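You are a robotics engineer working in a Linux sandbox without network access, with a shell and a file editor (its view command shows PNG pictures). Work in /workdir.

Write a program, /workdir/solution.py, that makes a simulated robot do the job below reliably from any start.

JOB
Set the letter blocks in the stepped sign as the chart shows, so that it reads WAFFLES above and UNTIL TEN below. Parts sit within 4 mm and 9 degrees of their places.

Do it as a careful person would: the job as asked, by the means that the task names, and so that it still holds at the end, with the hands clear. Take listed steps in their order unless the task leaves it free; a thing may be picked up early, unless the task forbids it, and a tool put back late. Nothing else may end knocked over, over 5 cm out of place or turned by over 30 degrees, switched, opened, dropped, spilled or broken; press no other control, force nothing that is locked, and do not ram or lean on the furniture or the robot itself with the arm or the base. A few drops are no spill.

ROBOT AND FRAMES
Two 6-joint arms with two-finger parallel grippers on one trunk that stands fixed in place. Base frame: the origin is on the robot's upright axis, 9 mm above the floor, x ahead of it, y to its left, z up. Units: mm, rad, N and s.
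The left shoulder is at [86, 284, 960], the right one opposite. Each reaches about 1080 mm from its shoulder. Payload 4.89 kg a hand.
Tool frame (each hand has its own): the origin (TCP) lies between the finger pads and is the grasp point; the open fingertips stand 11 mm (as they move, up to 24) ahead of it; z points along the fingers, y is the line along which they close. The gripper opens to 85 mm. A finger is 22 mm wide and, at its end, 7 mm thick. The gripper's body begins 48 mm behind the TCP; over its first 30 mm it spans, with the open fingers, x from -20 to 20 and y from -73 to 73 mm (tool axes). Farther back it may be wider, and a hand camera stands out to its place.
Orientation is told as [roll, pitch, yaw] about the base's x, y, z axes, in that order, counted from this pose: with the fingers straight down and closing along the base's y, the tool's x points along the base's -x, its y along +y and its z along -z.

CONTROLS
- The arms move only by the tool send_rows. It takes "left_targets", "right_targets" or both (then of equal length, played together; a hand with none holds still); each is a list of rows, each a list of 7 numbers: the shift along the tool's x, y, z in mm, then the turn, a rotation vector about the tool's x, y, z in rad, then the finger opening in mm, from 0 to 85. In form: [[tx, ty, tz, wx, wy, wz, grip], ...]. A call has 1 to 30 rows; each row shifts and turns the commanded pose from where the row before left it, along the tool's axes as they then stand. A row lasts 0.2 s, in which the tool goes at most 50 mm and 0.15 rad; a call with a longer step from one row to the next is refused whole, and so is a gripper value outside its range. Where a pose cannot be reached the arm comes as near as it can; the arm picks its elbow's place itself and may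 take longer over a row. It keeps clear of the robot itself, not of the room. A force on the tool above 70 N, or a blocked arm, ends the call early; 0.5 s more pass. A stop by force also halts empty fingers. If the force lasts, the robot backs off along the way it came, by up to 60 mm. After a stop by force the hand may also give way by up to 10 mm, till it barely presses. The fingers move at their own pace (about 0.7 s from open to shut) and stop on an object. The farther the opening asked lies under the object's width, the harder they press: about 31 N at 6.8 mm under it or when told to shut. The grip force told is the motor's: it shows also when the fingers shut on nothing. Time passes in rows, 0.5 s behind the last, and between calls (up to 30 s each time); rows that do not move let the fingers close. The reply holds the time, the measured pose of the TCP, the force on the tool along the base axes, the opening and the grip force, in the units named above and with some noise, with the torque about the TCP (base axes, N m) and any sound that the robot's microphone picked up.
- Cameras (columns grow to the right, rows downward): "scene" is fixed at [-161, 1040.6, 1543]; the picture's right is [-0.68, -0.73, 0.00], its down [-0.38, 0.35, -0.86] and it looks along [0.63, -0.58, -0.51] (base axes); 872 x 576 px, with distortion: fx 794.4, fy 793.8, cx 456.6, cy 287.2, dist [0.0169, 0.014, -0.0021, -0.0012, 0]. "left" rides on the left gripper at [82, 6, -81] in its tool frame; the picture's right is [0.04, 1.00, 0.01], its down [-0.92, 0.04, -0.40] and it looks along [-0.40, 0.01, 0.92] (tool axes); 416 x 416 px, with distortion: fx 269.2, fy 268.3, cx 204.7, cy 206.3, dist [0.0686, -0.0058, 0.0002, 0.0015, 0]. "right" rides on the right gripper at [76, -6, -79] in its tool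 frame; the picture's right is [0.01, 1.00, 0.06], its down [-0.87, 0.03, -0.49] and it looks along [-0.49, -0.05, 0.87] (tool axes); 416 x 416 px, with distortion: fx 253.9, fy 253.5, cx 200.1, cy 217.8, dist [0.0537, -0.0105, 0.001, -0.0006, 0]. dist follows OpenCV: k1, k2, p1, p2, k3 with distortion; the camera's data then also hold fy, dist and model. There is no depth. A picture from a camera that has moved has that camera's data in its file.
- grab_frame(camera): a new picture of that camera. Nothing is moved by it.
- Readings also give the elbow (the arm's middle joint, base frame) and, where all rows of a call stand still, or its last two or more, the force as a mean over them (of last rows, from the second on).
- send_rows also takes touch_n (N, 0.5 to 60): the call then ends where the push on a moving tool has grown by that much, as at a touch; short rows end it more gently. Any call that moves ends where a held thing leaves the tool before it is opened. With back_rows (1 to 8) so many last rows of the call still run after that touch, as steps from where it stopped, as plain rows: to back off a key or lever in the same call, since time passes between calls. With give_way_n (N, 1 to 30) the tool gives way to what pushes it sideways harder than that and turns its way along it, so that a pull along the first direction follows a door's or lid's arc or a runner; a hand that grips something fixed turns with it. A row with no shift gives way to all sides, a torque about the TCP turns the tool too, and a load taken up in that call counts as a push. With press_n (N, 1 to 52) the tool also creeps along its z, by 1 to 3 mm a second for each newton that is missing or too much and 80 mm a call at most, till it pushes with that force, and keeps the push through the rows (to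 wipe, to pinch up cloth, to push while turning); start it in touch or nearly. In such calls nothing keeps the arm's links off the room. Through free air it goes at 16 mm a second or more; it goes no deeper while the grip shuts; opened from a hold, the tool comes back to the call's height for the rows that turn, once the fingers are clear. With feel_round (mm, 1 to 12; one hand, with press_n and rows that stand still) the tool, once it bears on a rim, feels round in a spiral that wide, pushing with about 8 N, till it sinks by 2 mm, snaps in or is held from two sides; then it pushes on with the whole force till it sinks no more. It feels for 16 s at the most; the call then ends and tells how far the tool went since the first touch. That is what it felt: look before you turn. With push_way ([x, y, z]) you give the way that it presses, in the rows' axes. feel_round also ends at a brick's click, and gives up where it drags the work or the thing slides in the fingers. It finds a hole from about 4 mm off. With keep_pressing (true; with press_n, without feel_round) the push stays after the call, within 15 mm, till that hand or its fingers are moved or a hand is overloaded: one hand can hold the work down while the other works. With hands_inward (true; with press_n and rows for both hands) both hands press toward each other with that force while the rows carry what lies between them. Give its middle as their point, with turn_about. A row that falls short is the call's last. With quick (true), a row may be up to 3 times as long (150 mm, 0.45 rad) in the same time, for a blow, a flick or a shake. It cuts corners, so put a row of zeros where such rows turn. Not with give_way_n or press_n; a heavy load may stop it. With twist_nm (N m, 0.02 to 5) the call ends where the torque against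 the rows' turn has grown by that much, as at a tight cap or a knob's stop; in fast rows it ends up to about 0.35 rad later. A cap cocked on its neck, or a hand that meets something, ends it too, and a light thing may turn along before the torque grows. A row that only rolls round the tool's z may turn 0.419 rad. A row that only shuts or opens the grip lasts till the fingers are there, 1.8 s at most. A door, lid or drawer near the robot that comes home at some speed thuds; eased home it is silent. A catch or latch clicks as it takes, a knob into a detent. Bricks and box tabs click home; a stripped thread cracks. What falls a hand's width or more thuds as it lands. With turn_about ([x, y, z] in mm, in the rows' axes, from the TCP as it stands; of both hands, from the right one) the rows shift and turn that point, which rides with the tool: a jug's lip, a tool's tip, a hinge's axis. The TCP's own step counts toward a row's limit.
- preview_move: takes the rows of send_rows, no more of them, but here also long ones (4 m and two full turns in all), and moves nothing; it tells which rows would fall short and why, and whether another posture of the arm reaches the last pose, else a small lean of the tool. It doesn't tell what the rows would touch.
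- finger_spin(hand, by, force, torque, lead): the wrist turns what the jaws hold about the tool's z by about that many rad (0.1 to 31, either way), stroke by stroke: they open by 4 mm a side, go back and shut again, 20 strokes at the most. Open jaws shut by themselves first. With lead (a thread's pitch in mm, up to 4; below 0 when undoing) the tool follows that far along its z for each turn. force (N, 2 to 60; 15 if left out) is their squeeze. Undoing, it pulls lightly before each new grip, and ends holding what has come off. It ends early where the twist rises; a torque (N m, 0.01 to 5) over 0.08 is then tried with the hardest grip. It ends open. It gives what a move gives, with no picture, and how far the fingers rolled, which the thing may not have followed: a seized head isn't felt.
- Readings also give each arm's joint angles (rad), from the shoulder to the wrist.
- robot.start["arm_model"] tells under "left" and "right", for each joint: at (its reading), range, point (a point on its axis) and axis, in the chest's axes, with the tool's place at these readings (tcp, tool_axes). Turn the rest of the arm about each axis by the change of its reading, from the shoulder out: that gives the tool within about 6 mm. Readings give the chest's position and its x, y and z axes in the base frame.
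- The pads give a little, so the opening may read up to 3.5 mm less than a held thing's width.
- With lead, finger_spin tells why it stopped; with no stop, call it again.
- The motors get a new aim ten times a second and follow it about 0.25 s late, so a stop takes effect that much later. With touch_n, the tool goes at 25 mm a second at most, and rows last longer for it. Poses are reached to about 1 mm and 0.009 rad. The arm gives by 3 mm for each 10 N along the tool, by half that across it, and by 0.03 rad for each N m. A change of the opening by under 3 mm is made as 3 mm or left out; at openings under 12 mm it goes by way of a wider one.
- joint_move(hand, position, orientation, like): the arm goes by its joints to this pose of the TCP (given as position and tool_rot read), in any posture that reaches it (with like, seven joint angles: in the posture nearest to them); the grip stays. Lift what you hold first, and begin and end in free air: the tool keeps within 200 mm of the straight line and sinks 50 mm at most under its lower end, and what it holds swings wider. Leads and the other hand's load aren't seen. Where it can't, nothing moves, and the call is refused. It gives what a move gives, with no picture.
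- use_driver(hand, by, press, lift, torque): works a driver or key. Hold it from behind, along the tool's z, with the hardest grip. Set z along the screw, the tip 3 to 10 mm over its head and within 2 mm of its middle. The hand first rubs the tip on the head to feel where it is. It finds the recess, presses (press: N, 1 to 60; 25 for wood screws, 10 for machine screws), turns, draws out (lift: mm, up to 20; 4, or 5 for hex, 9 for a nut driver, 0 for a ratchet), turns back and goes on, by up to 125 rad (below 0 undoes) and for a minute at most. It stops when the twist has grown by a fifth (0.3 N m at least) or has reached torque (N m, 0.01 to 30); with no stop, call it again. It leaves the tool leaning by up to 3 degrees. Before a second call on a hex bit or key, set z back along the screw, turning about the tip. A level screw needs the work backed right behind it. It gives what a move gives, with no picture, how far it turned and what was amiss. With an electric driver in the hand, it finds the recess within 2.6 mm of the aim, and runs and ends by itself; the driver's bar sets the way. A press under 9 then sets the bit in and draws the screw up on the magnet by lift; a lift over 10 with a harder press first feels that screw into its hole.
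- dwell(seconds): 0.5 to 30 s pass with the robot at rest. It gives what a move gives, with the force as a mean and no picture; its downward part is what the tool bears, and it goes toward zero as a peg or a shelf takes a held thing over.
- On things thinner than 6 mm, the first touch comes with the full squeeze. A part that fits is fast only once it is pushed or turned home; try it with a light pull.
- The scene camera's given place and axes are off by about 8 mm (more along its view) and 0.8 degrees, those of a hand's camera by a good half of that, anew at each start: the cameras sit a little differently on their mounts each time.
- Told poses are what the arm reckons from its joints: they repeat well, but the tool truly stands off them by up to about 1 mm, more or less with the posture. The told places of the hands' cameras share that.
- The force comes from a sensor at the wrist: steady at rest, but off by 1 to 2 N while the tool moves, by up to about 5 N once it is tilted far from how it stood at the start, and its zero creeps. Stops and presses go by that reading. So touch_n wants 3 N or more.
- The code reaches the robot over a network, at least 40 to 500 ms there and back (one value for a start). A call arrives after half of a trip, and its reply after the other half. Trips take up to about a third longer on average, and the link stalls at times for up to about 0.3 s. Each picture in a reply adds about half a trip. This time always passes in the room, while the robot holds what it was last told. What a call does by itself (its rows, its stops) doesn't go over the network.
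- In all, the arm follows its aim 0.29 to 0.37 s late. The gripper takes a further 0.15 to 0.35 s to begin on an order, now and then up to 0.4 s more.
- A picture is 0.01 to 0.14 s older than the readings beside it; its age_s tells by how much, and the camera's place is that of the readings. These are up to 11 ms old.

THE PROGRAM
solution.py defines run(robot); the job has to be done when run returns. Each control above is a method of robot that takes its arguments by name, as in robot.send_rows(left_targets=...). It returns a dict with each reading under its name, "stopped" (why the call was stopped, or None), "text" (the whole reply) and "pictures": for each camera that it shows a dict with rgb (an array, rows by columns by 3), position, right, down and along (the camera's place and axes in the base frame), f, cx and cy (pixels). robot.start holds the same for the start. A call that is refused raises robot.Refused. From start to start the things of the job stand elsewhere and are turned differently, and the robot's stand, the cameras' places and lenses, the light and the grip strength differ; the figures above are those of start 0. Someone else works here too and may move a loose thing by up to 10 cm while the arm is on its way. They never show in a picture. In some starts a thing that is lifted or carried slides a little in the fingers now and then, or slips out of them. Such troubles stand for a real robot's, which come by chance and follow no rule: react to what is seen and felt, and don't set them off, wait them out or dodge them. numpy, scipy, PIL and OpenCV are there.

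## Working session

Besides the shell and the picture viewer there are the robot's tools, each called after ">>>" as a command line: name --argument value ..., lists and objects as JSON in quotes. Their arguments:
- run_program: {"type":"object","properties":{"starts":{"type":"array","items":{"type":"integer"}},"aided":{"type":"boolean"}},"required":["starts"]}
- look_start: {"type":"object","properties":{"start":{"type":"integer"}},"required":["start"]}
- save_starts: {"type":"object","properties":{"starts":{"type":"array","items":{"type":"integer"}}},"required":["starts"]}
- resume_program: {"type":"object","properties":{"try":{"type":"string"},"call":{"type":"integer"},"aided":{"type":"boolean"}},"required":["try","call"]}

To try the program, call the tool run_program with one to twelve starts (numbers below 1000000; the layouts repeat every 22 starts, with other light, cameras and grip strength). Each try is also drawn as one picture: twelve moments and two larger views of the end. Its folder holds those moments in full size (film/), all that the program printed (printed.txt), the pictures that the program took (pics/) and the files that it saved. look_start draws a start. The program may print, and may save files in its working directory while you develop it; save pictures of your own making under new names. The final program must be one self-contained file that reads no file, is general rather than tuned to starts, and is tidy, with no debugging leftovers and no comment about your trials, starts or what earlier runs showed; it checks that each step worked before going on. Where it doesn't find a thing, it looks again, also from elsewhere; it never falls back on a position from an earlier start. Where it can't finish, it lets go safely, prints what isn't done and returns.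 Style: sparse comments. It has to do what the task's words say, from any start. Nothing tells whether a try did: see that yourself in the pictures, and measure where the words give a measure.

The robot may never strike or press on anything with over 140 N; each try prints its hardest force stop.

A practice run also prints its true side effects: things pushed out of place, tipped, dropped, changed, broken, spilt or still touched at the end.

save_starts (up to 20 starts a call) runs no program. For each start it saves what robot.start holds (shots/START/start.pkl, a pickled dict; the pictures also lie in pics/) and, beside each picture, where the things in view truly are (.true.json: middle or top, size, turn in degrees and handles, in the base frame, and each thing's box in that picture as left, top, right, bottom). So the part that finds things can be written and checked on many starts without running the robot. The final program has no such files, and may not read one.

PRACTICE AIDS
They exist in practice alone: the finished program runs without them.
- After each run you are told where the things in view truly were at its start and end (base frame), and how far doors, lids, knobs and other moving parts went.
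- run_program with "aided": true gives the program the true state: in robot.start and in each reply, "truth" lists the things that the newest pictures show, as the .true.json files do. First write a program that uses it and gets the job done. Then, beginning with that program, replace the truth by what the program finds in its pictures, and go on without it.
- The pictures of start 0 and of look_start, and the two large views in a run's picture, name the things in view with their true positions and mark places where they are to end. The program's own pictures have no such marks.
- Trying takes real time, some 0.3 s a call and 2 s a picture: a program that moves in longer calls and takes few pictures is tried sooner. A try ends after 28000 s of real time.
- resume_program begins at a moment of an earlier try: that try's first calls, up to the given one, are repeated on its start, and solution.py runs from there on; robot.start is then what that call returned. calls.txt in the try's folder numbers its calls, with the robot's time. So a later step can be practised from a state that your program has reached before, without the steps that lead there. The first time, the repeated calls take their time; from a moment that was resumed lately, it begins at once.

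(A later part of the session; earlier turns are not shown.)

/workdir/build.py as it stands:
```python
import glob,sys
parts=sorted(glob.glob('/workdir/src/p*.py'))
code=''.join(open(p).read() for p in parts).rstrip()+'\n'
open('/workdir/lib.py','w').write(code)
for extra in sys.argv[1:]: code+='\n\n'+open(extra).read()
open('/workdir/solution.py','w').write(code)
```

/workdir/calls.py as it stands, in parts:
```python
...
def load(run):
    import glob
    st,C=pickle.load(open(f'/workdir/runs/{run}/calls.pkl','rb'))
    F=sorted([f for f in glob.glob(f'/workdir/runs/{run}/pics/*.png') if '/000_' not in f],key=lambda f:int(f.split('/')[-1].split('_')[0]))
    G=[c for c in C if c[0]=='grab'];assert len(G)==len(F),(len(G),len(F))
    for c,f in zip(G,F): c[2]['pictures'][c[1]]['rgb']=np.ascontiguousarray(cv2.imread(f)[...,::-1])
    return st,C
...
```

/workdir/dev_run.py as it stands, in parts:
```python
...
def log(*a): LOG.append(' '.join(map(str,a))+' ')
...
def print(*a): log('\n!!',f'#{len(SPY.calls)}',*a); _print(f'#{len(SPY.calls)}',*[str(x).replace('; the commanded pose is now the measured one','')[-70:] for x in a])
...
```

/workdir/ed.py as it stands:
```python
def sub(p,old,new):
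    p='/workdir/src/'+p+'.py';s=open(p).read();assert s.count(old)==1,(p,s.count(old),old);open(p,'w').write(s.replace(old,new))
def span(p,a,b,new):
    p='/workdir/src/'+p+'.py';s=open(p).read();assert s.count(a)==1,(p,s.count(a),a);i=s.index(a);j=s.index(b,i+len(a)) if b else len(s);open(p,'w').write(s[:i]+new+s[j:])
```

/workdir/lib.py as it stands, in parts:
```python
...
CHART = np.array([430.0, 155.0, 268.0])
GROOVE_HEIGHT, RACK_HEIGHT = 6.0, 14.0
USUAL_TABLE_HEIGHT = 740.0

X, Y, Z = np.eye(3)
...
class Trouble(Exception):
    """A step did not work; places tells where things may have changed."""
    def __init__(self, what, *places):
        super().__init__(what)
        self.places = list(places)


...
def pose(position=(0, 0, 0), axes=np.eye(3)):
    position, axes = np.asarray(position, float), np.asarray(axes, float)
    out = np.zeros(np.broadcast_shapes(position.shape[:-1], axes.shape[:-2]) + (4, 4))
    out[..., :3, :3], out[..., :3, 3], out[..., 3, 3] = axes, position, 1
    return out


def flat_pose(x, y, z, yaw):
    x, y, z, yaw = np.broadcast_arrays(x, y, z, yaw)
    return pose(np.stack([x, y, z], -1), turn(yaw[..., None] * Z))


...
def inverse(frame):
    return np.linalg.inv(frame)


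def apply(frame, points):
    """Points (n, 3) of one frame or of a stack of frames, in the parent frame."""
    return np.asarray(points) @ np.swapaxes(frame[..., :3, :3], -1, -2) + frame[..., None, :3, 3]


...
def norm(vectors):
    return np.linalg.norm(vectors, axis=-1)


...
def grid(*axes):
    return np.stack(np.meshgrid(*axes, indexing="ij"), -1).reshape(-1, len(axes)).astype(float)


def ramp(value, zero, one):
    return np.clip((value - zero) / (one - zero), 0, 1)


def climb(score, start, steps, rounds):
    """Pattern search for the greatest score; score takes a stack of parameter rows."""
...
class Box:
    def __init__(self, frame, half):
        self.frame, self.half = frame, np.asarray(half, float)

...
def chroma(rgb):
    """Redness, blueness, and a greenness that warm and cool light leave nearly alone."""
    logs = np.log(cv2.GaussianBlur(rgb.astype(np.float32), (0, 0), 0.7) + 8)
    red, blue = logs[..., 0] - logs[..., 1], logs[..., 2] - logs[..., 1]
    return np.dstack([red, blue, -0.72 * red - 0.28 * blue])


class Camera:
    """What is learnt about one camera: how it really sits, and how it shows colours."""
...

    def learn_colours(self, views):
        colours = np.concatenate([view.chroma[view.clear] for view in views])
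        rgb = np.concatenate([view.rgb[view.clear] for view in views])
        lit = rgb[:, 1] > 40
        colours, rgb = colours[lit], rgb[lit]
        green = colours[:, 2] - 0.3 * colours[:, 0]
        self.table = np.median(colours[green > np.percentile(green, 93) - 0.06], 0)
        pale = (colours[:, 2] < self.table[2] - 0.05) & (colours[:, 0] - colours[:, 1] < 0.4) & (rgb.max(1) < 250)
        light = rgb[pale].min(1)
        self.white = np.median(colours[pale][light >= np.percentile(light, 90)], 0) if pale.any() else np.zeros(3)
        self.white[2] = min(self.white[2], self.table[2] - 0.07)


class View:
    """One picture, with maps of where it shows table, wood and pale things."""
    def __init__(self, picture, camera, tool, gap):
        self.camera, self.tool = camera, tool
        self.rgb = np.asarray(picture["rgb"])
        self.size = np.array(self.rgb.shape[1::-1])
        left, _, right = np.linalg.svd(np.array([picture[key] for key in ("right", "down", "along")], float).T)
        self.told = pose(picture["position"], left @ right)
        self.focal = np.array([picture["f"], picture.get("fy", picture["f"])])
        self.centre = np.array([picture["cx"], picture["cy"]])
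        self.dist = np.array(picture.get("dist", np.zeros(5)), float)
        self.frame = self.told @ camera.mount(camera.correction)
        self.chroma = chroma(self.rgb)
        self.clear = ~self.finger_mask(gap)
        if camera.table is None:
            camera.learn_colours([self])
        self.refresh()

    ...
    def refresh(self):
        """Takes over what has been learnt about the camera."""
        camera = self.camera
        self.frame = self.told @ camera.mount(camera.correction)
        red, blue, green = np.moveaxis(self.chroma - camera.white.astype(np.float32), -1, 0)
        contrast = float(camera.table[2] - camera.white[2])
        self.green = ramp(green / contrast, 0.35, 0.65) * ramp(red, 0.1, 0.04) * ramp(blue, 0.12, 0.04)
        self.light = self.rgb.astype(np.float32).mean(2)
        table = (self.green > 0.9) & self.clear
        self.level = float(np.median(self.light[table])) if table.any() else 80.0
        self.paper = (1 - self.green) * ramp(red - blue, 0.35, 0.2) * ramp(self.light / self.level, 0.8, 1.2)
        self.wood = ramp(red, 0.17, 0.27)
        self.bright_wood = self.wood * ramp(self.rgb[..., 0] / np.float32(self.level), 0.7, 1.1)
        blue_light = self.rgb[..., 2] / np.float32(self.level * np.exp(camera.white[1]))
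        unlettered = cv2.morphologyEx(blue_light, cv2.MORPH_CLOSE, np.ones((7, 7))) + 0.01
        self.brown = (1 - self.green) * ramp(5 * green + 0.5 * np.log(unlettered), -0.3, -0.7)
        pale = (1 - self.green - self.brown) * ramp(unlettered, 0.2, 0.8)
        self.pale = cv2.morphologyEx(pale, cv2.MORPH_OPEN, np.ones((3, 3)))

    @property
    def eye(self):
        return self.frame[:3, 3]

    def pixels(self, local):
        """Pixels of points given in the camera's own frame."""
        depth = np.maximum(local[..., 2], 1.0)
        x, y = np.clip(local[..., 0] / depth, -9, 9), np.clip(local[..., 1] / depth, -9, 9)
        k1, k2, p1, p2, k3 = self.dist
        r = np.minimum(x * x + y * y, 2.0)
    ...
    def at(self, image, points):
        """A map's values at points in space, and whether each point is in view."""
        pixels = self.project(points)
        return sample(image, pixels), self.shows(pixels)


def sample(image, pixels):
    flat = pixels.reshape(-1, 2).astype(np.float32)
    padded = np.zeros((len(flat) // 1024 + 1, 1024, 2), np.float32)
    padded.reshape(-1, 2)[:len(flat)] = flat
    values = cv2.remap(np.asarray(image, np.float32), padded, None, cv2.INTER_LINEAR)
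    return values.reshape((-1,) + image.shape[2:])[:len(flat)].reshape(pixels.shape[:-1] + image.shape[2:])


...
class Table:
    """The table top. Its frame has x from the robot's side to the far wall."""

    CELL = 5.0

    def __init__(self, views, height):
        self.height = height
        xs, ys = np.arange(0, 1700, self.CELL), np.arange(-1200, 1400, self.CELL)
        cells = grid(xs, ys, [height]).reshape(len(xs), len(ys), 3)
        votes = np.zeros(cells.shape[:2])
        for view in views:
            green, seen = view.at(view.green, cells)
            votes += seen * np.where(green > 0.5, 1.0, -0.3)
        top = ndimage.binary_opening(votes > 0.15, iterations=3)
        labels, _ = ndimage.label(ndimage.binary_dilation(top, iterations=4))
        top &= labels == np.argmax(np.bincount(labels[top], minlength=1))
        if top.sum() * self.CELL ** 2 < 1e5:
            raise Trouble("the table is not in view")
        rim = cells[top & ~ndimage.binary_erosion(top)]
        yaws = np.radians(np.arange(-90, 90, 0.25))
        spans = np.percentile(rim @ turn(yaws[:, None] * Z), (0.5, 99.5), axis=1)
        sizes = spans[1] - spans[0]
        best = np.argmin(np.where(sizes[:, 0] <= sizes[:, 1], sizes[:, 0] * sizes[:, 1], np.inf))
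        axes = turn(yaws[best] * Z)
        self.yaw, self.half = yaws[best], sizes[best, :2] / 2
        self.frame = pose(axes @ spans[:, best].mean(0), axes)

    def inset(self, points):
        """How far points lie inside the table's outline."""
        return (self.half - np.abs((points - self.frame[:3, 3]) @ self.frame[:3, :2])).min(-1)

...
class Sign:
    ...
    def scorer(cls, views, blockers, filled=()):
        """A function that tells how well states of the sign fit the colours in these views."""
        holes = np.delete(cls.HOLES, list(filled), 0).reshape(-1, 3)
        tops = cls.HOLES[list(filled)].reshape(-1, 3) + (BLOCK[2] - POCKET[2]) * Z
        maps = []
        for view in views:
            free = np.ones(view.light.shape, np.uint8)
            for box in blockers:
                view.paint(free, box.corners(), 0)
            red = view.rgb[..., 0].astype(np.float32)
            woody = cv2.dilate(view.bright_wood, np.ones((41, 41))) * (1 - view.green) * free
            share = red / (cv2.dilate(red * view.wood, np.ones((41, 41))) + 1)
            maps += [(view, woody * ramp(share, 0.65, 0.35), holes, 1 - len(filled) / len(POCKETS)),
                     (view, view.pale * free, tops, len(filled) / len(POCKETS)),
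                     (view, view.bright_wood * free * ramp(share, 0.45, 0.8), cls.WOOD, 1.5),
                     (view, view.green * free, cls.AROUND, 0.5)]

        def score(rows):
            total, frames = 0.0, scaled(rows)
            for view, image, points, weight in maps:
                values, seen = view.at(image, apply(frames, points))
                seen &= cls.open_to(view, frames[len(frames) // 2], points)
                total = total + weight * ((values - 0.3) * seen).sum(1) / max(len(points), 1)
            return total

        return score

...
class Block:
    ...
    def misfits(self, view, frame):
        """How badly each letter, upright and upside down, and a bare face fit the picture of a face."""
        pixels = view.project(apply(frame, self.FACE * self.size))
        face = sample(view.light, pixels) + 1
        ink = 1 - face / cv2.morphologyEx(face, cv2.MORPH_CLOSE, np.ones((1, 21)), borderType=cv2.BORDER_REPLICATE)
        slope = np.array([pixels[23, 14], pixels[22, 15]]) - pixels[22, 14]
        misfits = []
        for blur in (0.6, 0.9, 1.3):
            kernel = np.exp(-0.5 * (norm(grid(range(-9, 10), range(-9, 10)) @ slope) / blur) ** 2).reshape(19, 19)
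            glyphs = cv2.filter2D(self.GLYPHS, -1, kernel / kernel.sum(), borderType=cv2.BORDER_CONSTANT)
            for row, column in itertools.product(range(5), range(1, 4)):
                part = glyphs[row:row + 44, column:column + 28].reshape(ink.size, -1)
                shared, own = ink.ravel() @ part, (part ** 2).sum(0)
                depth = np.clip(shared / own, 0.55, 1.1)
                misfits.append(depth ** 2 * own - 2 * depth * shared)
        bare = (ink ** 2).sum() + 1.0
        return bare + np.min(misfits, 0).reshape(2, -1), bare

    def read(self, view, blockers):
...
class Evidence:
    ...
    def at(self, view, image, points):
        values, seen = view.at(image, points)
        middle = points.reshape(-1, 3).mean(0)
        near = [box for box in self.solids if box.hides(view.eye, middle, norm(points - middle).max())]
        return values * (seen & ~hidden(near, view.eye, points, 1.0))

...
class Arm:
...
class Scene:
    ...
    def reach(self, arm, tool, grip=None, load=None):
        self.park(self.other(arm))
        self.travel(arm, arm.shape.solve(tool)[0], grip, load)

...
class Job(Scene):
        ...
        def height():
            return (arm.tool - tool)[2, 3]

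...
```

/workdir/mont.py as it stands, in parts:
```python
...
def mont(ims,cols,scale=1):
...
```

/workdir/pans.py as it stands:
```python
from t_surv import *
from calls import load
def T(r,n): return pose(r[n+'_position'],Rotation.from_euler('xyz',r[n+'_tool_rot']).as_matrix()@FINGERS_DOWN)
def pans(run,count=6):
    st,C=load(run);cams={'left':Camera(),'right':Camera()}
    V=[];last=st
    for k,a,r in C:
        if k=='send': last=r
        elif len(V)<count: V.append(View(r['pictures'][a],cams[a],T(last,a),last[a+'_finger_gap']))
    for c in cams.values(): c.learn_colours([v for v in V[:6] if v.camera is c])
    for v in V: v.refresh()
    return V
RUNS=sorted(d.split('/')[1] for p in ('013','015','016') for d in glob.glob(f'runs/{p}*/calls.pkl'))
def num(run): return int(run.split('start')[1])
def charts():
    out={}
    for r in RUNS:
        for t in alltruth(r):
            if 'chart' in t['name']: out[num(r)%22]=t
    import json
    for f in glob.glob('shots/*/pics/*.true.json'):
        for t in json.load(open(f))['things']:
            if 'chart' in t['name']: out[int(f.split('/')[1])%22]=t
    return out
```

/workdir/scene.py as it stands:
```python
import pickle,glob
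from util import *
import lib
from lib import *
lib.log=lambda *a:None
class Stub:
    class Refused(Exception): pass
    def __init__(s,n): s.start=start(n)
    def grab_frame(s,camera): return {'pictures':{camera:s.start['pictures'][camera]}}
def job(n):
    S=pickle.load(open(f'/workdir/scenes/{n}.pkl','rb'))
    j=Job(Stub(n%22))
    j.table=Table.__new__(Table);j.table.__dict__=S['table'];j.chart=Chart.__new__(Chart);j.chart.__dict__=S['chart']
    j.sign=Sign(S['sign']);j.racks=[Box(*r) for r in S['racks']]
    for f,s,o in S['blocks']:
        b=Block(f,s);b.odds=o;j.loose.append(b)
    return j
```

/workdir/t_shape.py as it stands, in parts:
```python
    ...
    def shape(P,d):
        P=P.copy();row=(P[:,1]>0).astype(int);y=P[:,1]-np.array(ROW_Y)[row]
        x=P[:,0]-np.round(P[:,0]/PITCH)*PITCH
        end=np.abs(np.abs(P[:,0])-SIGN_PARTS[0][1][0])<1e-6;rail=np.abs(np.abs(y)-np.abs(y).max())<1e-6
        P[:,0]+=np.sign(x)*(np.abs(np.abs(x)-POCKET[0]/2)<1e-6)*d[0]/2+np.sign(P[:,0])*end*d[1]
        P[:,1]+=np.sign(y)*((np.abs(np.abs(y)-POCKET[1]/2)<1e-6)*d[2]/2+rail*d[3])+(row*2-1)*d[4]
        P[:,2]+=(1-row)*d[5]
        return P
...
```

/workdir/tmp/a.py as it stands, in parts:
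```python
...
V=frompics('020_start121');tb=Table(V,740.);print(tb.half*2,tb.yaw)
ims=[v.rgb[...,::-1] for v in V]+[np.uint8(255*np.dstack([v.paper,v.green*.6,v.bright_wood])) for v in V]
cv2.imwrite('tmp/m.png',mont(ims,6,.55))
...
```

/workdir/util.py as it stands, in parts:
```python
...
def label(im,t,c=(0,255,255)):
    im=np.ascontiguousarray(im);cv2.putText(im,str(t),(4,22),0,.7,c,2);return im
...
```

View /workdir/tmp/m.png

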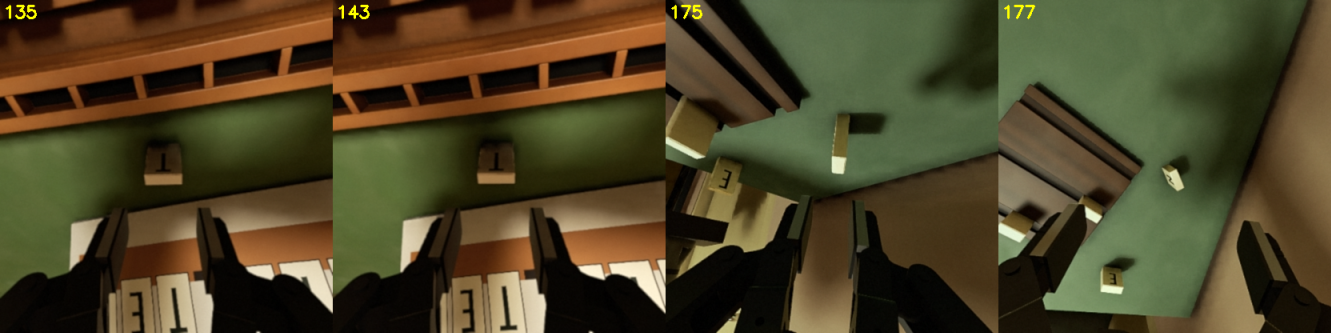

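```bash
cd /workdir && python3 t_surv.py 020 | cut -c1-200; python3 - <<'E'
from ed import *
span('p2_view',"    def learn_colours(self, views):","        pale = (colours",
'''    def learn_colours(self, views):
        """The table's colour is the greenest that is common in the middle of the robot's reach."""
        lit = [view.clear & (view.rgb[..., 1] > 40) for view in views]
        colours, rgb, ground = (np.concatenate([image(view)[mask][::5] for view, mask in zip(views, lit)]) for image in (
            lambda view: chroma(view.rgb), lambda view: view.rgb, lambda view: view.ground(AHEAD[2])))
        distances = norm(ground - AHEAD)
        ahead = colours[distances < max(300, np.percentile(distances, 10))]
        green = ahead[:, 2] - ahead[:, 0]
        self.table = np.median(ahead[green > np.percentile(green, 80) - 0.08], 0)
''')
sub('p2_view',"        self.chroma = chroma(self.rgb)\n","")
span('p2_view',"        red, blue, green = np.moveaxis(self.chroma","    @property\n    def eye",
'''        red, blue, green = np.moveaxis(chroma(self.rgb) - camera.white.astype(np.float32), -1, 0)
        contrast = float(camera.table[2] - camera.white[2])
        table = ramp(green / contrast, 0.35, 0.65) * ramp(red, 0.1, 0.04) * ramp(blue, 0.12, 0.04)
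        light = self.rgb.astype(np.float32)
        plain = (table > 0.9) & self.clear
        light /= np.median(light[plain].mean(1)) if plain.any() else 80.0
        blue_light = light[..., 2] / np.float32(np.exp(camera.white[1]))
        unlettered = cv2.morphologyEx(blue_light, cv2.MORPH_CLOSE, np.ones((7, 7))) + 0.01
        brown = (1 - table) * ramp(5 * green + 0.5 * np.log(unlettered), -0.3, -0.7)
        pale = cv2.morphologyEx((1 - table - brown) * ramp(unlettered, 0.2, 0.8), cv2.MORPH_OPEN, np.ones((3, 3)))
        paper = (1 - table) * ramp(red - blue, 0.35, 0.2) * ramp(light.mean(2), 0.8, 1.2)
        wood = ramp(red, 0.17, 0.27) * ramp(light[..., 0], 0.7, 1.1)
        self.green, self.brown, self.pale, self.paper, self.wood = table, brown, pale, paper, wood

''')
sub('p1_base',"USUAL_TABLE_HEIGHT = 740.0\n","AHEAD = np.array([800.0, 100.0, 740.0])  # The middle of the reach, at a usual table's height.\n")
sub('p7_job',"USUAL_TABLE_HEIGHT","AHEAD[2]")
sub('p1_base',"GROOVE_HEIGHT, RACK","TABLE = np.array([700.0, 1200.0])\nGROOVE_HEIGHT, RACK")
sub('p5_blocks',"face = sample(view.light, pixels) + 1","face = sample(view.rgb, pixels).mean(2) + 1")
sub('p4_sign',"view.light.shape","view.clear.shape")
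sub('p4_sign',"cv2.dilate(red * view.wood,","cv2.dilate(red * (view.wood > 0.3),")
import re
for p in ('p3_room','p4_sign'):
    f=f'src/{p}.py';s=open(f).read();open(f,'w').write(s.replace('bright_wood','wood'))
span('p3_room',"    CELL = 5.0\n","    def inset(self",
'''    def __init__(self, views, height):
        self.height, self.half = height, TABLE / 2
        cell, origin = 4.0, np.array([-200.0, -1400.0])
        xs, ys = origin[0] + cell * np.arange(500), origin[1] + cell * np.arange(750)
        cells = grid(xs, ys, [height]).reshape(len(xs), len(ys), 3)
        votes = np.zeros(cells.shape[:2])
        for view in views:
            alike = ramp(norm((chroma(view.rgb) - view.camera.table) * (1, 0.3, 0)), 0.17, 0.1)
            top, seen = view.at(view.green * alike, cells)
            votes += seen * np.where(top > 0.5, 1.0, -0.4)
        if (votes > 0).sum() * cell ** 2 < 0.2 * TABLE.prod():
            raise Trouble("the table is not in view")
        votes = ndimage.gaussian_filter(np.clip(votes, -0.05, 0.2).T, 1.5).astype(np.float32)

        def score(rows, step=16):
            points = grid(*[np.linspace(step / 2 - half, half - step / 2, int(2 * half / step)) for half in self.half], [0])
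            points = apply(flat_pose(rows[:, 0], rows[:, 1], 0, rows[:, 2]), points)
            return sample(votes, (points[..., :2] - origin) / cell).sum(1)

        tries = grid(np.arange(500, 1300, 50), np.arange(-700, 900, 50), np.arange(-0.9, 0.91, 0.1))
        (x, y, self.yaw), _ = climb(score, tries[np.argmax(score(tries, 100))], (32, 32, 0.064), 6)
        self.frame = flat_pose(x, y, height, self.yaw)
        self.votes = votes  # DEV

''')
E
python3 build.py; cat >> pans.py <<'E'
import json
def frompics(run,count=6):
    cams={'left':Camera(),'right':Camera()};V=[]
    for f in [f for f in sorted(glob.glob(f'runs/{run}/pics/0*.png')) if '/000_' not in f][:count]:
        p=json.load(open(f[:-4]+'.json'));p=p.get('camera',p) if isinstance(p.get('camera'),dict) else p;p['rgb']=cv2.imread(f)[...,::-1].copy();n=f.split('_')[-1][:-4]
        a=Arm(Stub(num(run)%22),n);fr=pose(p['position'],np.array([p[k] for k in('right','down','along')]).T)
        V.append(View(p,cams[n],fr@inverse(a.told_mount),85))
    for c in cams.values(): c.learn_colours([v for v in V if v.camera is c])
    for v in V: v.refresh()
    return V
E
cat > t_table.py <<'E'
from pans import *
import time
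ims=[]
for r in sys.argv[1:] or [r for r in RUNS if r[:3]!='016']+sorted(d[5:] for d in glob.glob('runs/020*') if '124' not in d):
    V=frompics(r);t0=time.time();tb=Table(V,740.);t0=time.time()-t0
    im=cv2.cvtColor(np.uint8((tb.votes+.05)*1000),cv2.COLOR_GRAY2BGR)
    cv2.polylines(im,[np.int32((apply(tb.frame,np.array([(-1,-1,0),(1,-1,0),(1,1,0),(-1,1,0)])*[*tb.half,0])[:,:2]-(-200,-1400))/4)],True,(0,0,255),2)
    ims.append(label(im[130:700,70:440],num(r)))
print(t0);cv2.imwrite('tmp/m.png',mont(ims,9,.42))
E
python3 t_table.py
```

```text
0.2512688636779785Traceback (most recent call last):
  File "/workdir/t_surv.py", line 13, in <module>
    S=pickle.load(open(d+'/scene.pkl','rb'));T=alltruth(run,70);n=int(run.split('start')[1])
                                               ~~~~~~~~^^^^^^^^
  File "/workdir/t_surv.py", line 4, in alltruth
    st,C=pickle.load(open(f'runs/{run}/calls.pkl','rb'));th={}
                     ~~~~^^^^^^^^^^^^^^^^^^^^^^^^^^^^^^
FileNotFoundError: [Errno 2] No such file or directory: 'runs/020_start120/calls.pkl'
```

View /workdir/tmp/m.png

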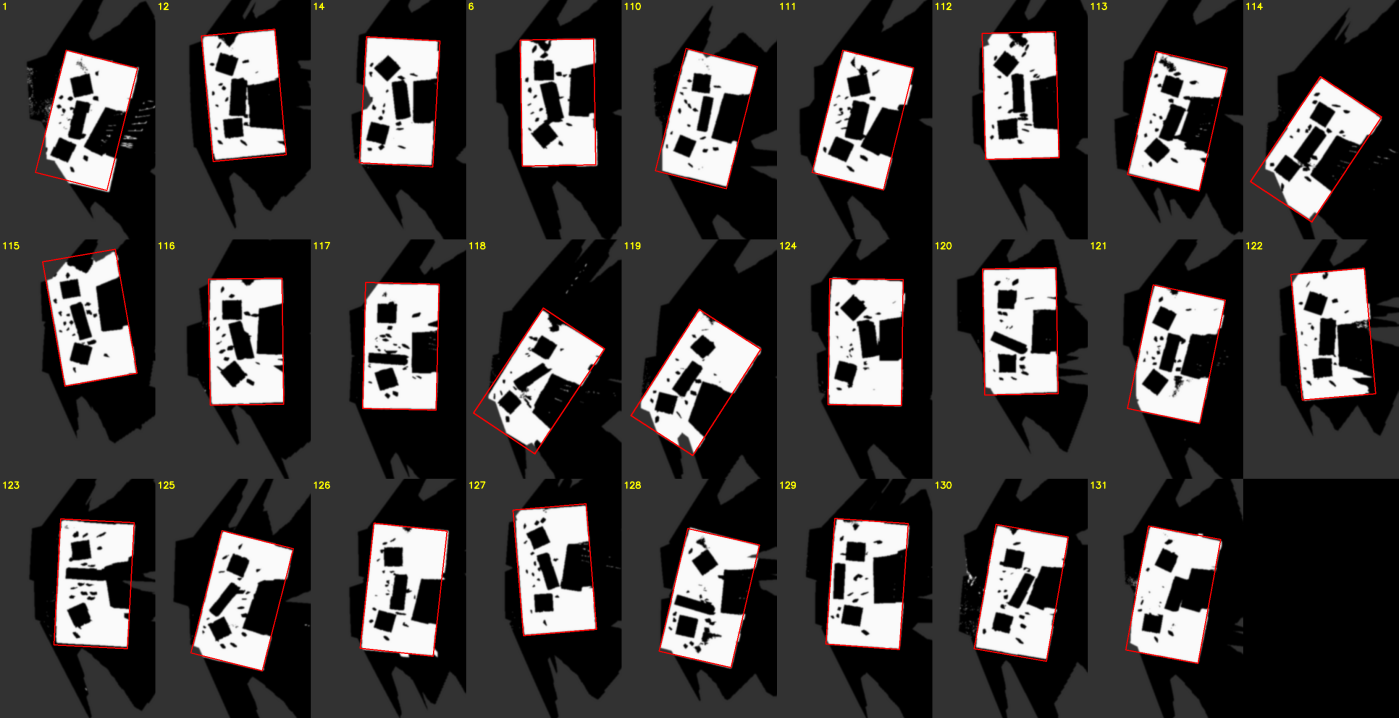

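```bash
cd /workdir && ls && wc -l src/*.py && cat src/p1_base.py src/p2_view.py
```

```text
build.py
calls.py
dev_elbow.py
dev_elbow2.py
dev_fine.py
dev_run.py
dev_spy.py
dev_survey.py
dev_tol.py
dev_twist.py
ed.py
lg.sh
lib.py
mont.py
moves.py
pans.py
pics
prep.py
reach.py
replay.py
runs
scene.py
scenes
shots
solution.py
src
start0
stub.py
t1.py
t_ba.py
t_blocks.py
t_cal.py
t_chart.py
t_cmd.py
t_col.py
t_col2.py
t_crop.py
t_font.py
t_held.py
t_held2.py
t_held3.py
t_heldcol.py
t_ins.py
t_plan.py
t_r14.py
t_rack.py
t_read.py
t_room.py
t_route.py
t_self.py
t_shape.py
t_show.py
t_sign0.py
t_surv.py
t_table.py
t_track.py
t_unread.py
t_why.py
t_x.py
tmp
util.py
  261 src/p1_base.py
  194 src/p2_view.py
  108 src/p3_room.py
  150 src/p4_sign.py
  288 src/p5_blocks.py
  285 src/p6_arm.py
  316 src/p7_job.py
  250 src/p8_set.py
 1852 total
"""Sets letter blocks in a stepped sign so that it reads WAFFLES above and UNTIL TEN below.

Lengths are in mm, angles in rad and poses are 4x4 matrices in the base frame. The frame of a
block, of the sign and of the chart has x to the reader's right, y away from the reader and z up.
"""
import copy
import itertools
from collections import Counter, namedtuple

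import cv2
import numpy as np
from scipy import ndimage
from scipy.optimize import least_squares
from scipy.spatial.transform import Rotation

LINES = ("UNTIL TEN", "WAFFLES")

# Proportions of the parts; their common scale is measured.
BLOCK = np.array([32.0, 12.0, 48.0])
ROUNDING = 1.3
PITCH = 38.0
POCKET = np.array([33.0, 13.3, 12.0])
ROW_Y = (-28.0, 28.0)
ROW_Z = (26.0, 62.0)
SIGN_PARTS = (((-180, -50, 0), (180, 50, 14)), ((-180, -44, 14), (180, -12, 26)),
              ((-180, 12, 14), (180, 50, 50)), ((-180, 12, 50), (180, 44, 62)))
CHART = np.array([430.0, 155.0, 268.0])
TABLE = np.array([700.0, 1200.0])
GROOVE_HEIGHT, RACK_HEIGHT = 6.0, 14.0
AHEAD = np.array([800.0, 100.0, 740.0])  # The middle of the reach, at a usual table's height.

X, Y, Z = np.eye(3)
FINGERS_DOWN = np.diag([-1.0, 1.0, -1.0])
CORNERS = np.array(list(itertools.product((-1.0, 1.0), repeat=3)))


class Trouble(Exception):
    """A step did not work; places tells where things may have changed."""

    def __init__(self, what, *places):
        super().__init__(what)
        self.places = list(places)


# ---------------------------------------------------------------- geometry

def turn(vector):
    return Rotation.from_rotvec(vector).as_matrix()


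def pose(position=(0, 0, 0), axes=np.eye(3)):
    position, axes = np.asarray(position, float), np.asarray(axes, float)
    out = np.zeros(np.broadcast_shapes(position.shape[:-1], axes.shape[:-2]) + (4, 4))
    out[..., :3, :3], out[..., :3, 3], out[..., 3, 3] = axes, position, 1
    return out


def flat_pose(x, y, z, yaw):
    x, y, z, yaw = np.broadcast_arrays(x, y, z, yaw)
    return pose(np.stack([x, y, z], -1), turn(yaw[..., None] * Z))


def scaled(rows):
    """Frames, with the scale in their axes, for rows of (x, y, z, yaw, scale)."""
    frames = flat_pose(*np.moveaxis(rows[..., :4], -1, 0))
    frames[..., :3, :3] *= rows[..., 4, None, None]
    return frames


def inverse(frame):
    return np.linalg.inv(frame)


def apply(frame, points):
    """Points (n, 3) of one frame or of a stack of frames, in the parent frame."""
    return np.asarray(points) @ np.swapaxes(frame[..., :3, :3], -1, -2) + frame[..., None, :3, 3]


def shifted(frame, shift):
    return pose(frame[..., :3, 3] + shift, frame[..., :3, :3])


def moved(frame, step):
    """The frame after steps of a shift and a turn about its own origin, both in base axes."""
    return pose(frame[:3, 3] + step[..., :3], turn(step[..., 3:]) @ frame[:3, :3])


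def nudged(frame, step):
    """The frame after steps (dx, dy, dyaw) on the table."""
    return moved(frame, step @ np.eye(6)[[0, 1, 5]])


def heading(vector):
    return np.arctan2(vector[..., 1], vector[..., 0])


def norm(vectors):
    return np.linalg.norm(vectors, axis=-1)


def unit(vectors):
    return vectors / np.maximum(norm(vectors), 1e-9)[..., None]


def difference(a, b):
    """Distance and angle between two poses."""
    return norm(a[:3, 3] - b[:3, 3]), Rotation.from_matrix(a[:3, :3].T @ b[:3, :3]).magnitude()


def grid(*axes):
    return np.stack(np.meshgrid(*axes, indexing="ij"), -1).reshape(-1, len(axes)).astype(float)


def ramp(value, zero, one):
    return np.clip((value - zero) / (one - zero), 0, 1)


def climb(score, start, steps, rounds):
    """Pattern search for the greatest score; score takes a stack of parameter rows."""
    best = np.array(start, float)
    pattern = grid(*[(0, -step, step) if step else (0,) for step in steps])
    pattern = pattern[np.count_nonzero(pattern, 1) <= 3]
    for _ in range(rounds):
        for _ in range(8):
            values = score(best + pattern)
            index = int(np.argmax(values))
            best = best + pattern[index]
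            if index == 0:
                break
        pattern = pattern / 2
    return best, float(values[index])


class Box:
    def __init__(self, frame, half):
        self.frame, self.half = frame, np.asarray(half, float)

    @classmethod
    def between(cls, frame, low, high):
        low, high = np.asarray(low, float), np.asarray(high, float)
        return cls(frame @ pose((low + high) / 2), (high - low) / 2)

    def local(self, points):
        return (points - self.frame[:3, 3]) @ self.frame[:3, :3]

    def corners(self, grow=0.0):
        return apply(self.frame, CORNERS * (self.half + grow))

    def distance(self, points):
        beyond = np.abs(self.local(points)) - self.half
        return norm(np.maximum(beyond, 0)) + np.minimum(beyond.max(-1), 0)

    def hides(self, eye, points, grow=0.0):
        """Whether the box stands between the eye and each point."""
        start = self.local(eye)
        way = self.local(points) - start
        way = np.where(np.abs(way) < 1e-9, 1e-9, way)
        a, b = (-self.half - grow - start) / way, (self.half + grow - start) / way
        enter, leave = np.minimum(a, b).max(-1), np.maximum(a, b).min(-1)
        return (enter < leave) & (enter < 1) & (leave > 0)


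def hidden(boxes, eye, points, grow=0.0):
    out = np.zeros(np.broadcast_shapes(np.shape(eye), np.shape(points))[:-1], bool)
    for box in boxes:
        out |= box.hides(eye, points, grow)
    return out


def room(centres, radii, boxes, most=40.0):
    """The least distance from the boxes for each row of balls."""
    least = np.full(len(centres), most)
    low, high = (centres - radii[:, None]).min(1) - most, (centres + radii[:, None]).max(1) + most
    for box in boxes:
        corners = box.corners()
        near = ((low < corners.max(0)) & (high > corners.min(0))).all(1)
        least[near] = np.minimum(least[near], (box.distance(centres[near]) - radii).min(1))
    return least


# ---------------------------------------------------------------- the arm's shape

def fingertip(gap):
    """How far the fingertips stand ahead of the TCP at this opening."""
    return np.sqrt(57.5 ** 2 - (gap / 2 - 5.7) ** 2) - 33.0


def finger_balls(gap):
    """Balls (x, y, z, radius) in the tool frame that stand for both fingers."""
    side, tip = gap / 2, fingertip(gap)
    balls = [(x, side + 3.6, tip - back, 3.6) for x in (-8, 0, 8) for back in (3, 9, 16, 24, 33)]
    balls += [(x, side + out, tip - back, radius) for x in (-3, 3)
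              for out, back, radius in ((8, 20, 6), (11, 30, 7), (14, 40, 9), (24, 51, 9))]
    balls += [(x, side + 8, tip - 46, 8) for x in (-12, 12)]
    balls += [(x, side * 0.6 + 10, tip - 64, 10) for x in (-10, 10)]
    balls += [(0, side * 0.6 + 41, tip - 68, 12), (0, 62, -80, 14)]
    balls = np.array(balls, float)
    return np.vstack([balls, balls * [1, -1, 1, 1]])


class Kinematics:
    """Postures are (heading, shoulder, elbow, wrist pitch from level, wrist roll, spin)."""

    LEAST_ELBOW = 0.11
    MOST_SPIN = 2.95

    def __init__(self, model, chest):
        points, axes = np.array(model["point"]), np.array(model["axis"])
        across = axes[1]
        self.shoulder = points[0] + chest
        self.upper = norm(np.cross(points[3] - points[1], across))
        self.fore = norm(np.cross(points[4] - points[3], across))
        self.offset = (points[5] - points[0]) @ across
        self.wrist = norm(np.cross(points[6] - points[5], axes[6]))
        self.tool = abs((points[5] - model["tcp"]) @ axes[6])
        self.span = (self.upper + self.fore) * np.cos(self.LEAST_ELBOW / 2)

    def chain(self, postures):
        """Tool poses, the joints (elbow and three at the wrist) and the arm's sideways axis."""
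        head, lift, elbow, pitch, roll, spin = np.moveaxis(np.asarray(postures)[..., None], -2, 0)
        out, across = np.cos(head) * X + np.sin(head) * Y, np.cos(head) * Y - np.sin(head) * X
        axes = turn(head * Z) @ turn(pitch * Y) @ turn(roll * X) @ turn(spin * Z) @ FINGERS_DOWN
        first = self.shoulder + self.upper * (np.sin(lift) * out + np.cos(lift) * Z)
        second = first + self.fore * (np.sin(lift + elbow) * out + np.cos(lift + elbow) * Z)
        third = second + self.offset * across
        fourth = third + self.wrist * (np.cos(pitch) * out - np.sin(pitch) * Z)
        return pose(fourth + self.tool * axes[..., 2], axes), (first, second, third, fourth), across

    def tool_pose(self, postures):
        return self.chain(postures)[0]

    def solve(self, tools, short=0.0):
        """The postures nearest to tool poses, and whether each can be taken and falls short by no more than that."""
        along = tools[..., :3, 2]
        centre = tools[..., :3, 3] - self.tool * along - self.shoulder
        head = heading(centre) - np.arcsin(np.clip(self.offset / norm(centre[..., :2]), -1, 1))
        rest = turn(-head[..., None] * Z) @ tools[..., :3, :3] @ FINGERS_DOWN
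        pitch = np.arctan2(rest[..., 0, 2], rest[..., 2, 2])
        roll = -np.arcsin(np.clip(rest[..., 1, 2], -1, 1))
        spin = np.arctan2(rest[..., 1, 0], rest[..., 1, 1])
        out = centre[..., 0] * np.cos(head) + centre[..., 1] * np.sin(head) - self.wrist * np.cos(pitch)
        up = centre[..., 2] + self.wrist * np.sin(pitch)
        cosine = (out ** 2 + up ** 2 - self.upper ** 2 - self.fore ** 2) / (2 * self.upper * self.fore)
        elbow = np.arccos(np.clip(cosine, -1, np.cos(self.LEAST_ELBOW)))
        lift = np.arctan2(out, up) - np.arctan2(self.fore * np.sin(elbow), self.upper + self.fore * np.cos(elbow))
        fine = ((np.hypot(out, up) < self.span + short) & (out > 150) & (elbow < 2.6) & (lift > -0.6)
                & (np.abs(spin) < self.MOST_SPIN) & (np.abs(roll) < 1.1) & (pitch < 0.9) & (pitch > -1.3))
        return np.stack([head, lift, elbow, pitch, roll, spin], -1), fine

    def link_balls(self, postures):
        """Centres (postures, n, 3) and radii of balls that stand for the arm's links."""
        tools, (elbow, second, third, fourth), across = self.chain(postures)
        inward, along = np.sign(self.offset) * across, tools[..., :3, 2]
        ahead = (fourth - third) / self.wrist
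        balls = [(elbow + (second - elbow) * share, 48) for share in np.linspace(0.15, 1, 8)]
        balls += [(elbow, 52), (elbow + 135 * inward, 68), (second - 15 * inward, 48), (second + 65 * inward, 44)]
        balls += [(third + step * ahead, 47) for step in (-20, 15, 50)]
        balls += [(fourth + step * along, 46) for step in (-20, 15, 50, 85)]
        return np.stack([centre for centre, _ in balls], -2), np.array([radius for _, radius in balls], float)


# ---------------------------------------------------------------- pictures

def chroma(rgb):
    """Redness, blueness, and a greenness that warm and cool light leave nearly alone."""
    logs = np.log(cv2.GaussianBlur(rgb.astype(np.float32), (0, 0), 0.7) + 8)
    red, blue = logs[..., 0] - logs[..., 1], logs[..., 2] - logs[..., 1]
    return np.dstack([red, blue, -0.72 * red - 0.28 * blue])


class Camera:
    """What is learnt about one camera: how it really sits, and how it shows colours."""

    def __init__(self):
        self.correction = np.zeros(6)
        self.table = self.white = self.rays = None

    @staticmethod
    def mount(correction):
        return pose(correction[:3], turn(correction[3:]))

    def learn_colours(self, views):
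        """The table's colour is the greenest that is common in the middle of the robot's reach."""
        lit = [view.clear & (view.rgb[..., 1] > 40) for view in views]
        colours, rgb, ground = (np.concatenate([image(view)[mask][::5] for view, mask in zip(views, lit)]) for image in (
            lambda view: chroma(view.rgb), lambda view: view.rgb, lambda view: view.ground(AHEAD[2])))
        distances = norm(ground - AHEAD)
        ahead = colours[distances < max(300, np.percentile(distances, 10))]
        green = ahead[:, 2] - ahead[:, 0]
        self.table = np.median(ahead[green > np.percentile(green, 80) - 0.08], 0)
        pale = (colours[:, 2] < self.table[2] - 0.05) & (colours[:, 0] - colours[:, 1] < 0.4) & (rgb.max(1) < 250)
        light = rgb[pale].min(1)
        self.white = np.median(colours[pale][light >= np.percentile(light, 90)], 0) if pale.any() else np.zeros(3)
        self.white[2] = min(self.white[2], self.table[2] - 0.07)


class View:
    """One picture, with maps of where it shows table, wood and pale things."""

    def __init__(self, picture, camera, tool, gap):
        self.camera, self.tool = camera, tool
        self.rgb = np.asarray(picture["rgb"])
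        self.size = np.array(self.rgb.shape[1::-1])
        left, _, right = np.linalg.svd(np.array([picture[key] for key in ("right", "down", "along")], float).T)
        self.told = pose(picture["position"], left @ right)
        self.focal = np.array([picture["f"], picture.get("fy", picture["f"])])
        self.centre = np.array([picture["cx"], picture["cy"]])
        self.dist = np.array(picture.get("dist", np.zeros(5)), float)
        self.frame = self.told @ camera.mount(camera.correction)
        self.clear = ~self.finger_mask(gap)
        if camera.table is None:
            camera.learn_colours([self])
        self.refresh()

    def finger_mask(self, gap):
        mask = np.zeros(self.rgb.shape[:2], np.uint8)
        spare = 1.0 if self.camera.correction.any() else 7.0
        balls = finger_balls(gap)
        shell = unit(np.vstack([CORNERS, np.eye(3), -np.eye(3)]))
        for ball in balls[balls[:, 2] > -45]:
            self.paint(mask, apply(self.tool, ball[:3] + shell * (ball[3] + spare)))
        self.paint(mask, Box.between(self.tool, (-20, -73, -78), (20, 73, -48)).corners(spare + 2))
        return ndimage.binary_closing(np.pad(mask, 6, "edge"), iterations=5)[6:-6, 6:-6]

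    def refresh(self):
        """Takes over what has been learnt about the camera."""
        camera = self.camera
        self.frame = self.told @ camera.mount(camera.correction)
        red, blue, green = np.moveaxis(chroma(self.rgb) - camera.white.astype(np.float32), -1, 0)
        contrast = float(camera.table[2] - camera.white[2])
        table = ramp(green / contrast, 0.35, 0.65) * ramp(red, 0.1, 0.04) * ramp(blue, 0.12, 0.04)
        light = self.rgb.astype(np.float32)
        plain = (table > 0.9) & self.clear
        light /= np.median(light[plain].mean(1)) if plain.any() else 80.0
        blue_light = light[..., 2] / np.float32(np.exp(camera.white[1]))
        unlettered = cv2.morphologyEx(blue_light, cv2.MORPH_CLOSE, np.ones((7, 7))) + 0.01
        brown = (1 - table) * ramp(5 * green + 0.5 * np.log(unlettered), -0.3, -0.7)
        pale = cv2.morphologyEx((1 - table - brown) * ramp(unlettered, 0.2, 0.8), cv2.MORPH_OPEN, np.ones((3, 3)))
        paper = (1 - table) * ramp(red - blue, 0.35, 0.2) * ramp(light.mean(2), 0.8, 1.2)
        wood = ramp(red, 0.17, 0.27) * ramp(light[..., 0], 0.7, 1.1)
        self.green, self.brown, self.pale, self.paper, self.wood = table, brown, pale, paper, wood

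    @property
    def eye(self):
        return self.frame[:3, 3]

    def pixels(self, local):
        """Pixels of points given in the camera's own frame."""
        depth = np.maximum(local[..., 2], 1.0)
        x, y = np.clip(local[..., 0] / depth, -9, 9), np.clip(local[..., 1] / depth, -9, 9)
        k1, k2, p1, p2, k3 = self.dist
        r = np.minimum(x * x + y * y, 2.0)
        gain = 1 + r * (k1 + r * (k2 + r * k3))
        return np.stack([x * gain + 2 * p1 * x * y + p2 * (r + 2 * x * x),
                         y * gain + 2 * p2 * x * y + p1 * (r + 2 * y * y)], -1) * self.focal + self.centre

    def project(self, points, frame=None):
        frame = self.frame if frame is None else frame
        return self.pixels((points - frame[:3, 3]) @ frame[:3, :3])

    def shows(self, pixels, border=2):
        """Whether pixels lie in the picture and off the fingers."""
        inside = ((pixels >= border) & (pixels <= self.size - 1 - border)).all(-1)
        index = np.clip(np.rint(pixels), 0, self.size - 1).astype(int)
        return inside & self.clear[index[..., 1], index[..., 0]]

    def ground(self, height):
        """The point at this height that each pixel looks at."""
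        if self.camera.rays is None:
            pixels = grid(*map(np.arange, self.size)).reshape(*self.size, 2).swapaxes(0, 1)
            flat = cv2.undistortPoints(((pixels - self.centre) / self.focal).reshape(-1, 1, 2), np.eye(3), self.dist)
            self.camera.rays = np.dstack([flat.reshape(pixels.shape), np.ones(pixels.shape[:2])])
        rays = self.camera.rays @ self.frame[:3, :3].T
        return self.eye + rays * (height - self.eye[2]) / np.minimum(rays[..., 2:], -1e-3)

    def paint(self, image, points, value=1):
        """Fills the outline of a convex thing."""
        outline = cv2.convexHull(np.rint(self.project(points) * 8).astype(np.int32))
        cv2.fillConvexPoly(image, outline, value, shift=3)

    def at(self, image, points):
        """A map's values at points in space, and whether each point is in view."""
        pixels = self.project(points)
        return sample(image, pixels), self.shows(pixels)


def sample(image, pixels):
    flat = pixels.reshape(-1, 2).astype(np.float32)
    padded = np.zeros((len(flat) // 1024 + 1, 1024, 2), np.float32)
    padded.reshape(-1, 2)[:len(flat)] = flat
    values = cv2.remap(np.asarray(image, np.float32), padded, None, cv2.INTER_LINEAR)
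    return values.reshape((-1,) + image.shape[2:])[:len(flat)].reshape(pixels.shape[:-1] + image.shape[2:])


class Edges:
    """Points on a thing's edges, matched to the edges in one picture.

    Where falling is set, the picture has to get darker to the left of the edge's way, seen from above.
    """

    def __init__(self, view, frame, points, ways, reach, falling=None, blockers=(), image=None):
        world = apply(frame, points)
        pixels = view.project(world)
        tangents = unit(view.project(world + ways @ frame[:3, :3].T) - pixels)
        normals = tangents[:, ::-1] * [1, -1]
        usable = view.shows(pixels, reach + 3) & ~hidden(blockers, view.eye, world, 1.0)
        offsets = np.arange(-reach - 1, reach + 1.01, 0.5)
        strip = (pixels[:, None, None] + offsets[:, None, None] * normals[:, None, None]
                 + np.array([-1.2, 0, 1.2])[:, None] * tangents[:, None, None])
        profile = sample(view.rgb if image is None else image, strip).mean(2)
        change = profile[:, 2:] - profile[:, :-2]
        strength = norm(change) + 2 * np.abs(change @ [-0.72, 1, -0.28])
        if falling is not None:
            strength *= ~falling[:, None] | (change.sum(-1) < 0)
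        before, here, after = strength[:, :-2], strength[:, 1:-1], strength[:, 2:]
        offsets = offsets[2:-2]
        peaks = here * ((here > before) & (here >= after))
        pick = np.arange(len(points)), np.argmax(np.sqrt(peaks) * np.exp(-0.7 * (offsets / reach) ** 2), 1)
        bend = np.minimum(before - 2 * here + after, -1e-6)[pick]
        shift = offsets[pick[1]] + np.clip(0.25 * (before - after)[pick] / bend, -0.25, 0.25)
        weights = ramp(peaks[pick] / (profile.mean((1, 2)) + 30), 0.06, 0.25)
        keep = usable & (weights > 0)
        self.view, self.sought = view, int(usable.sum())
        self.points, self.normals, self.weights = points[keep], normals[keep], weights[keep]
        self.found = (pixels + shift[:, None] * normals)[keep]

    def misfit(self, frame, camera_frame=None):
        pixels = self.view.project(apply(frame, self.points), camera_frame)
        return ((pixels - self.found) * self.normals).sum(1)

    def residuals(self, frame, camera_frame=None, width=0.6):
        """Misfits in units of their spread, with outliers damped."""
        misfit = self.misfit(frame, camera_frame)
        return np.sign(misfit) * np.sqrt(self.weights * np.log1p((misfit / width) ** 2))

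    def support(self, frame):
        return float(np.sum(np.abs(self.misfit(frame)) < 1.0)) / max(self.sought, 1)


def along_edges(segments, spacing, trim):
    """Points along line segments, clear of their ends, and the segments' ways."""
    points, ways = [np.zeros((0, 3))], [np.zeros((0, 3))]
    for start, end in np.asarray(segments, float):
        length = norm(end - start)
        steps = np.linspace(trim, length - trim, max(2, int(length / spacing)))
        points.append(start + steps[:, None] * unit(end - start))
        ways.append(np.tile(unit(end - start), (len(steps), 1)))
    return np.vstack(points), np.vstack(ways)


def rectangle(centre, half):
    corners = np.asarray(centre) + np.array([(-1, -1, 0), (1, -1, 0), (1, 1, 0), (-1, 1, 0)]) * [*half, 0]
    return list(zip(corners, np.roll(corners, -1, 0)))
```

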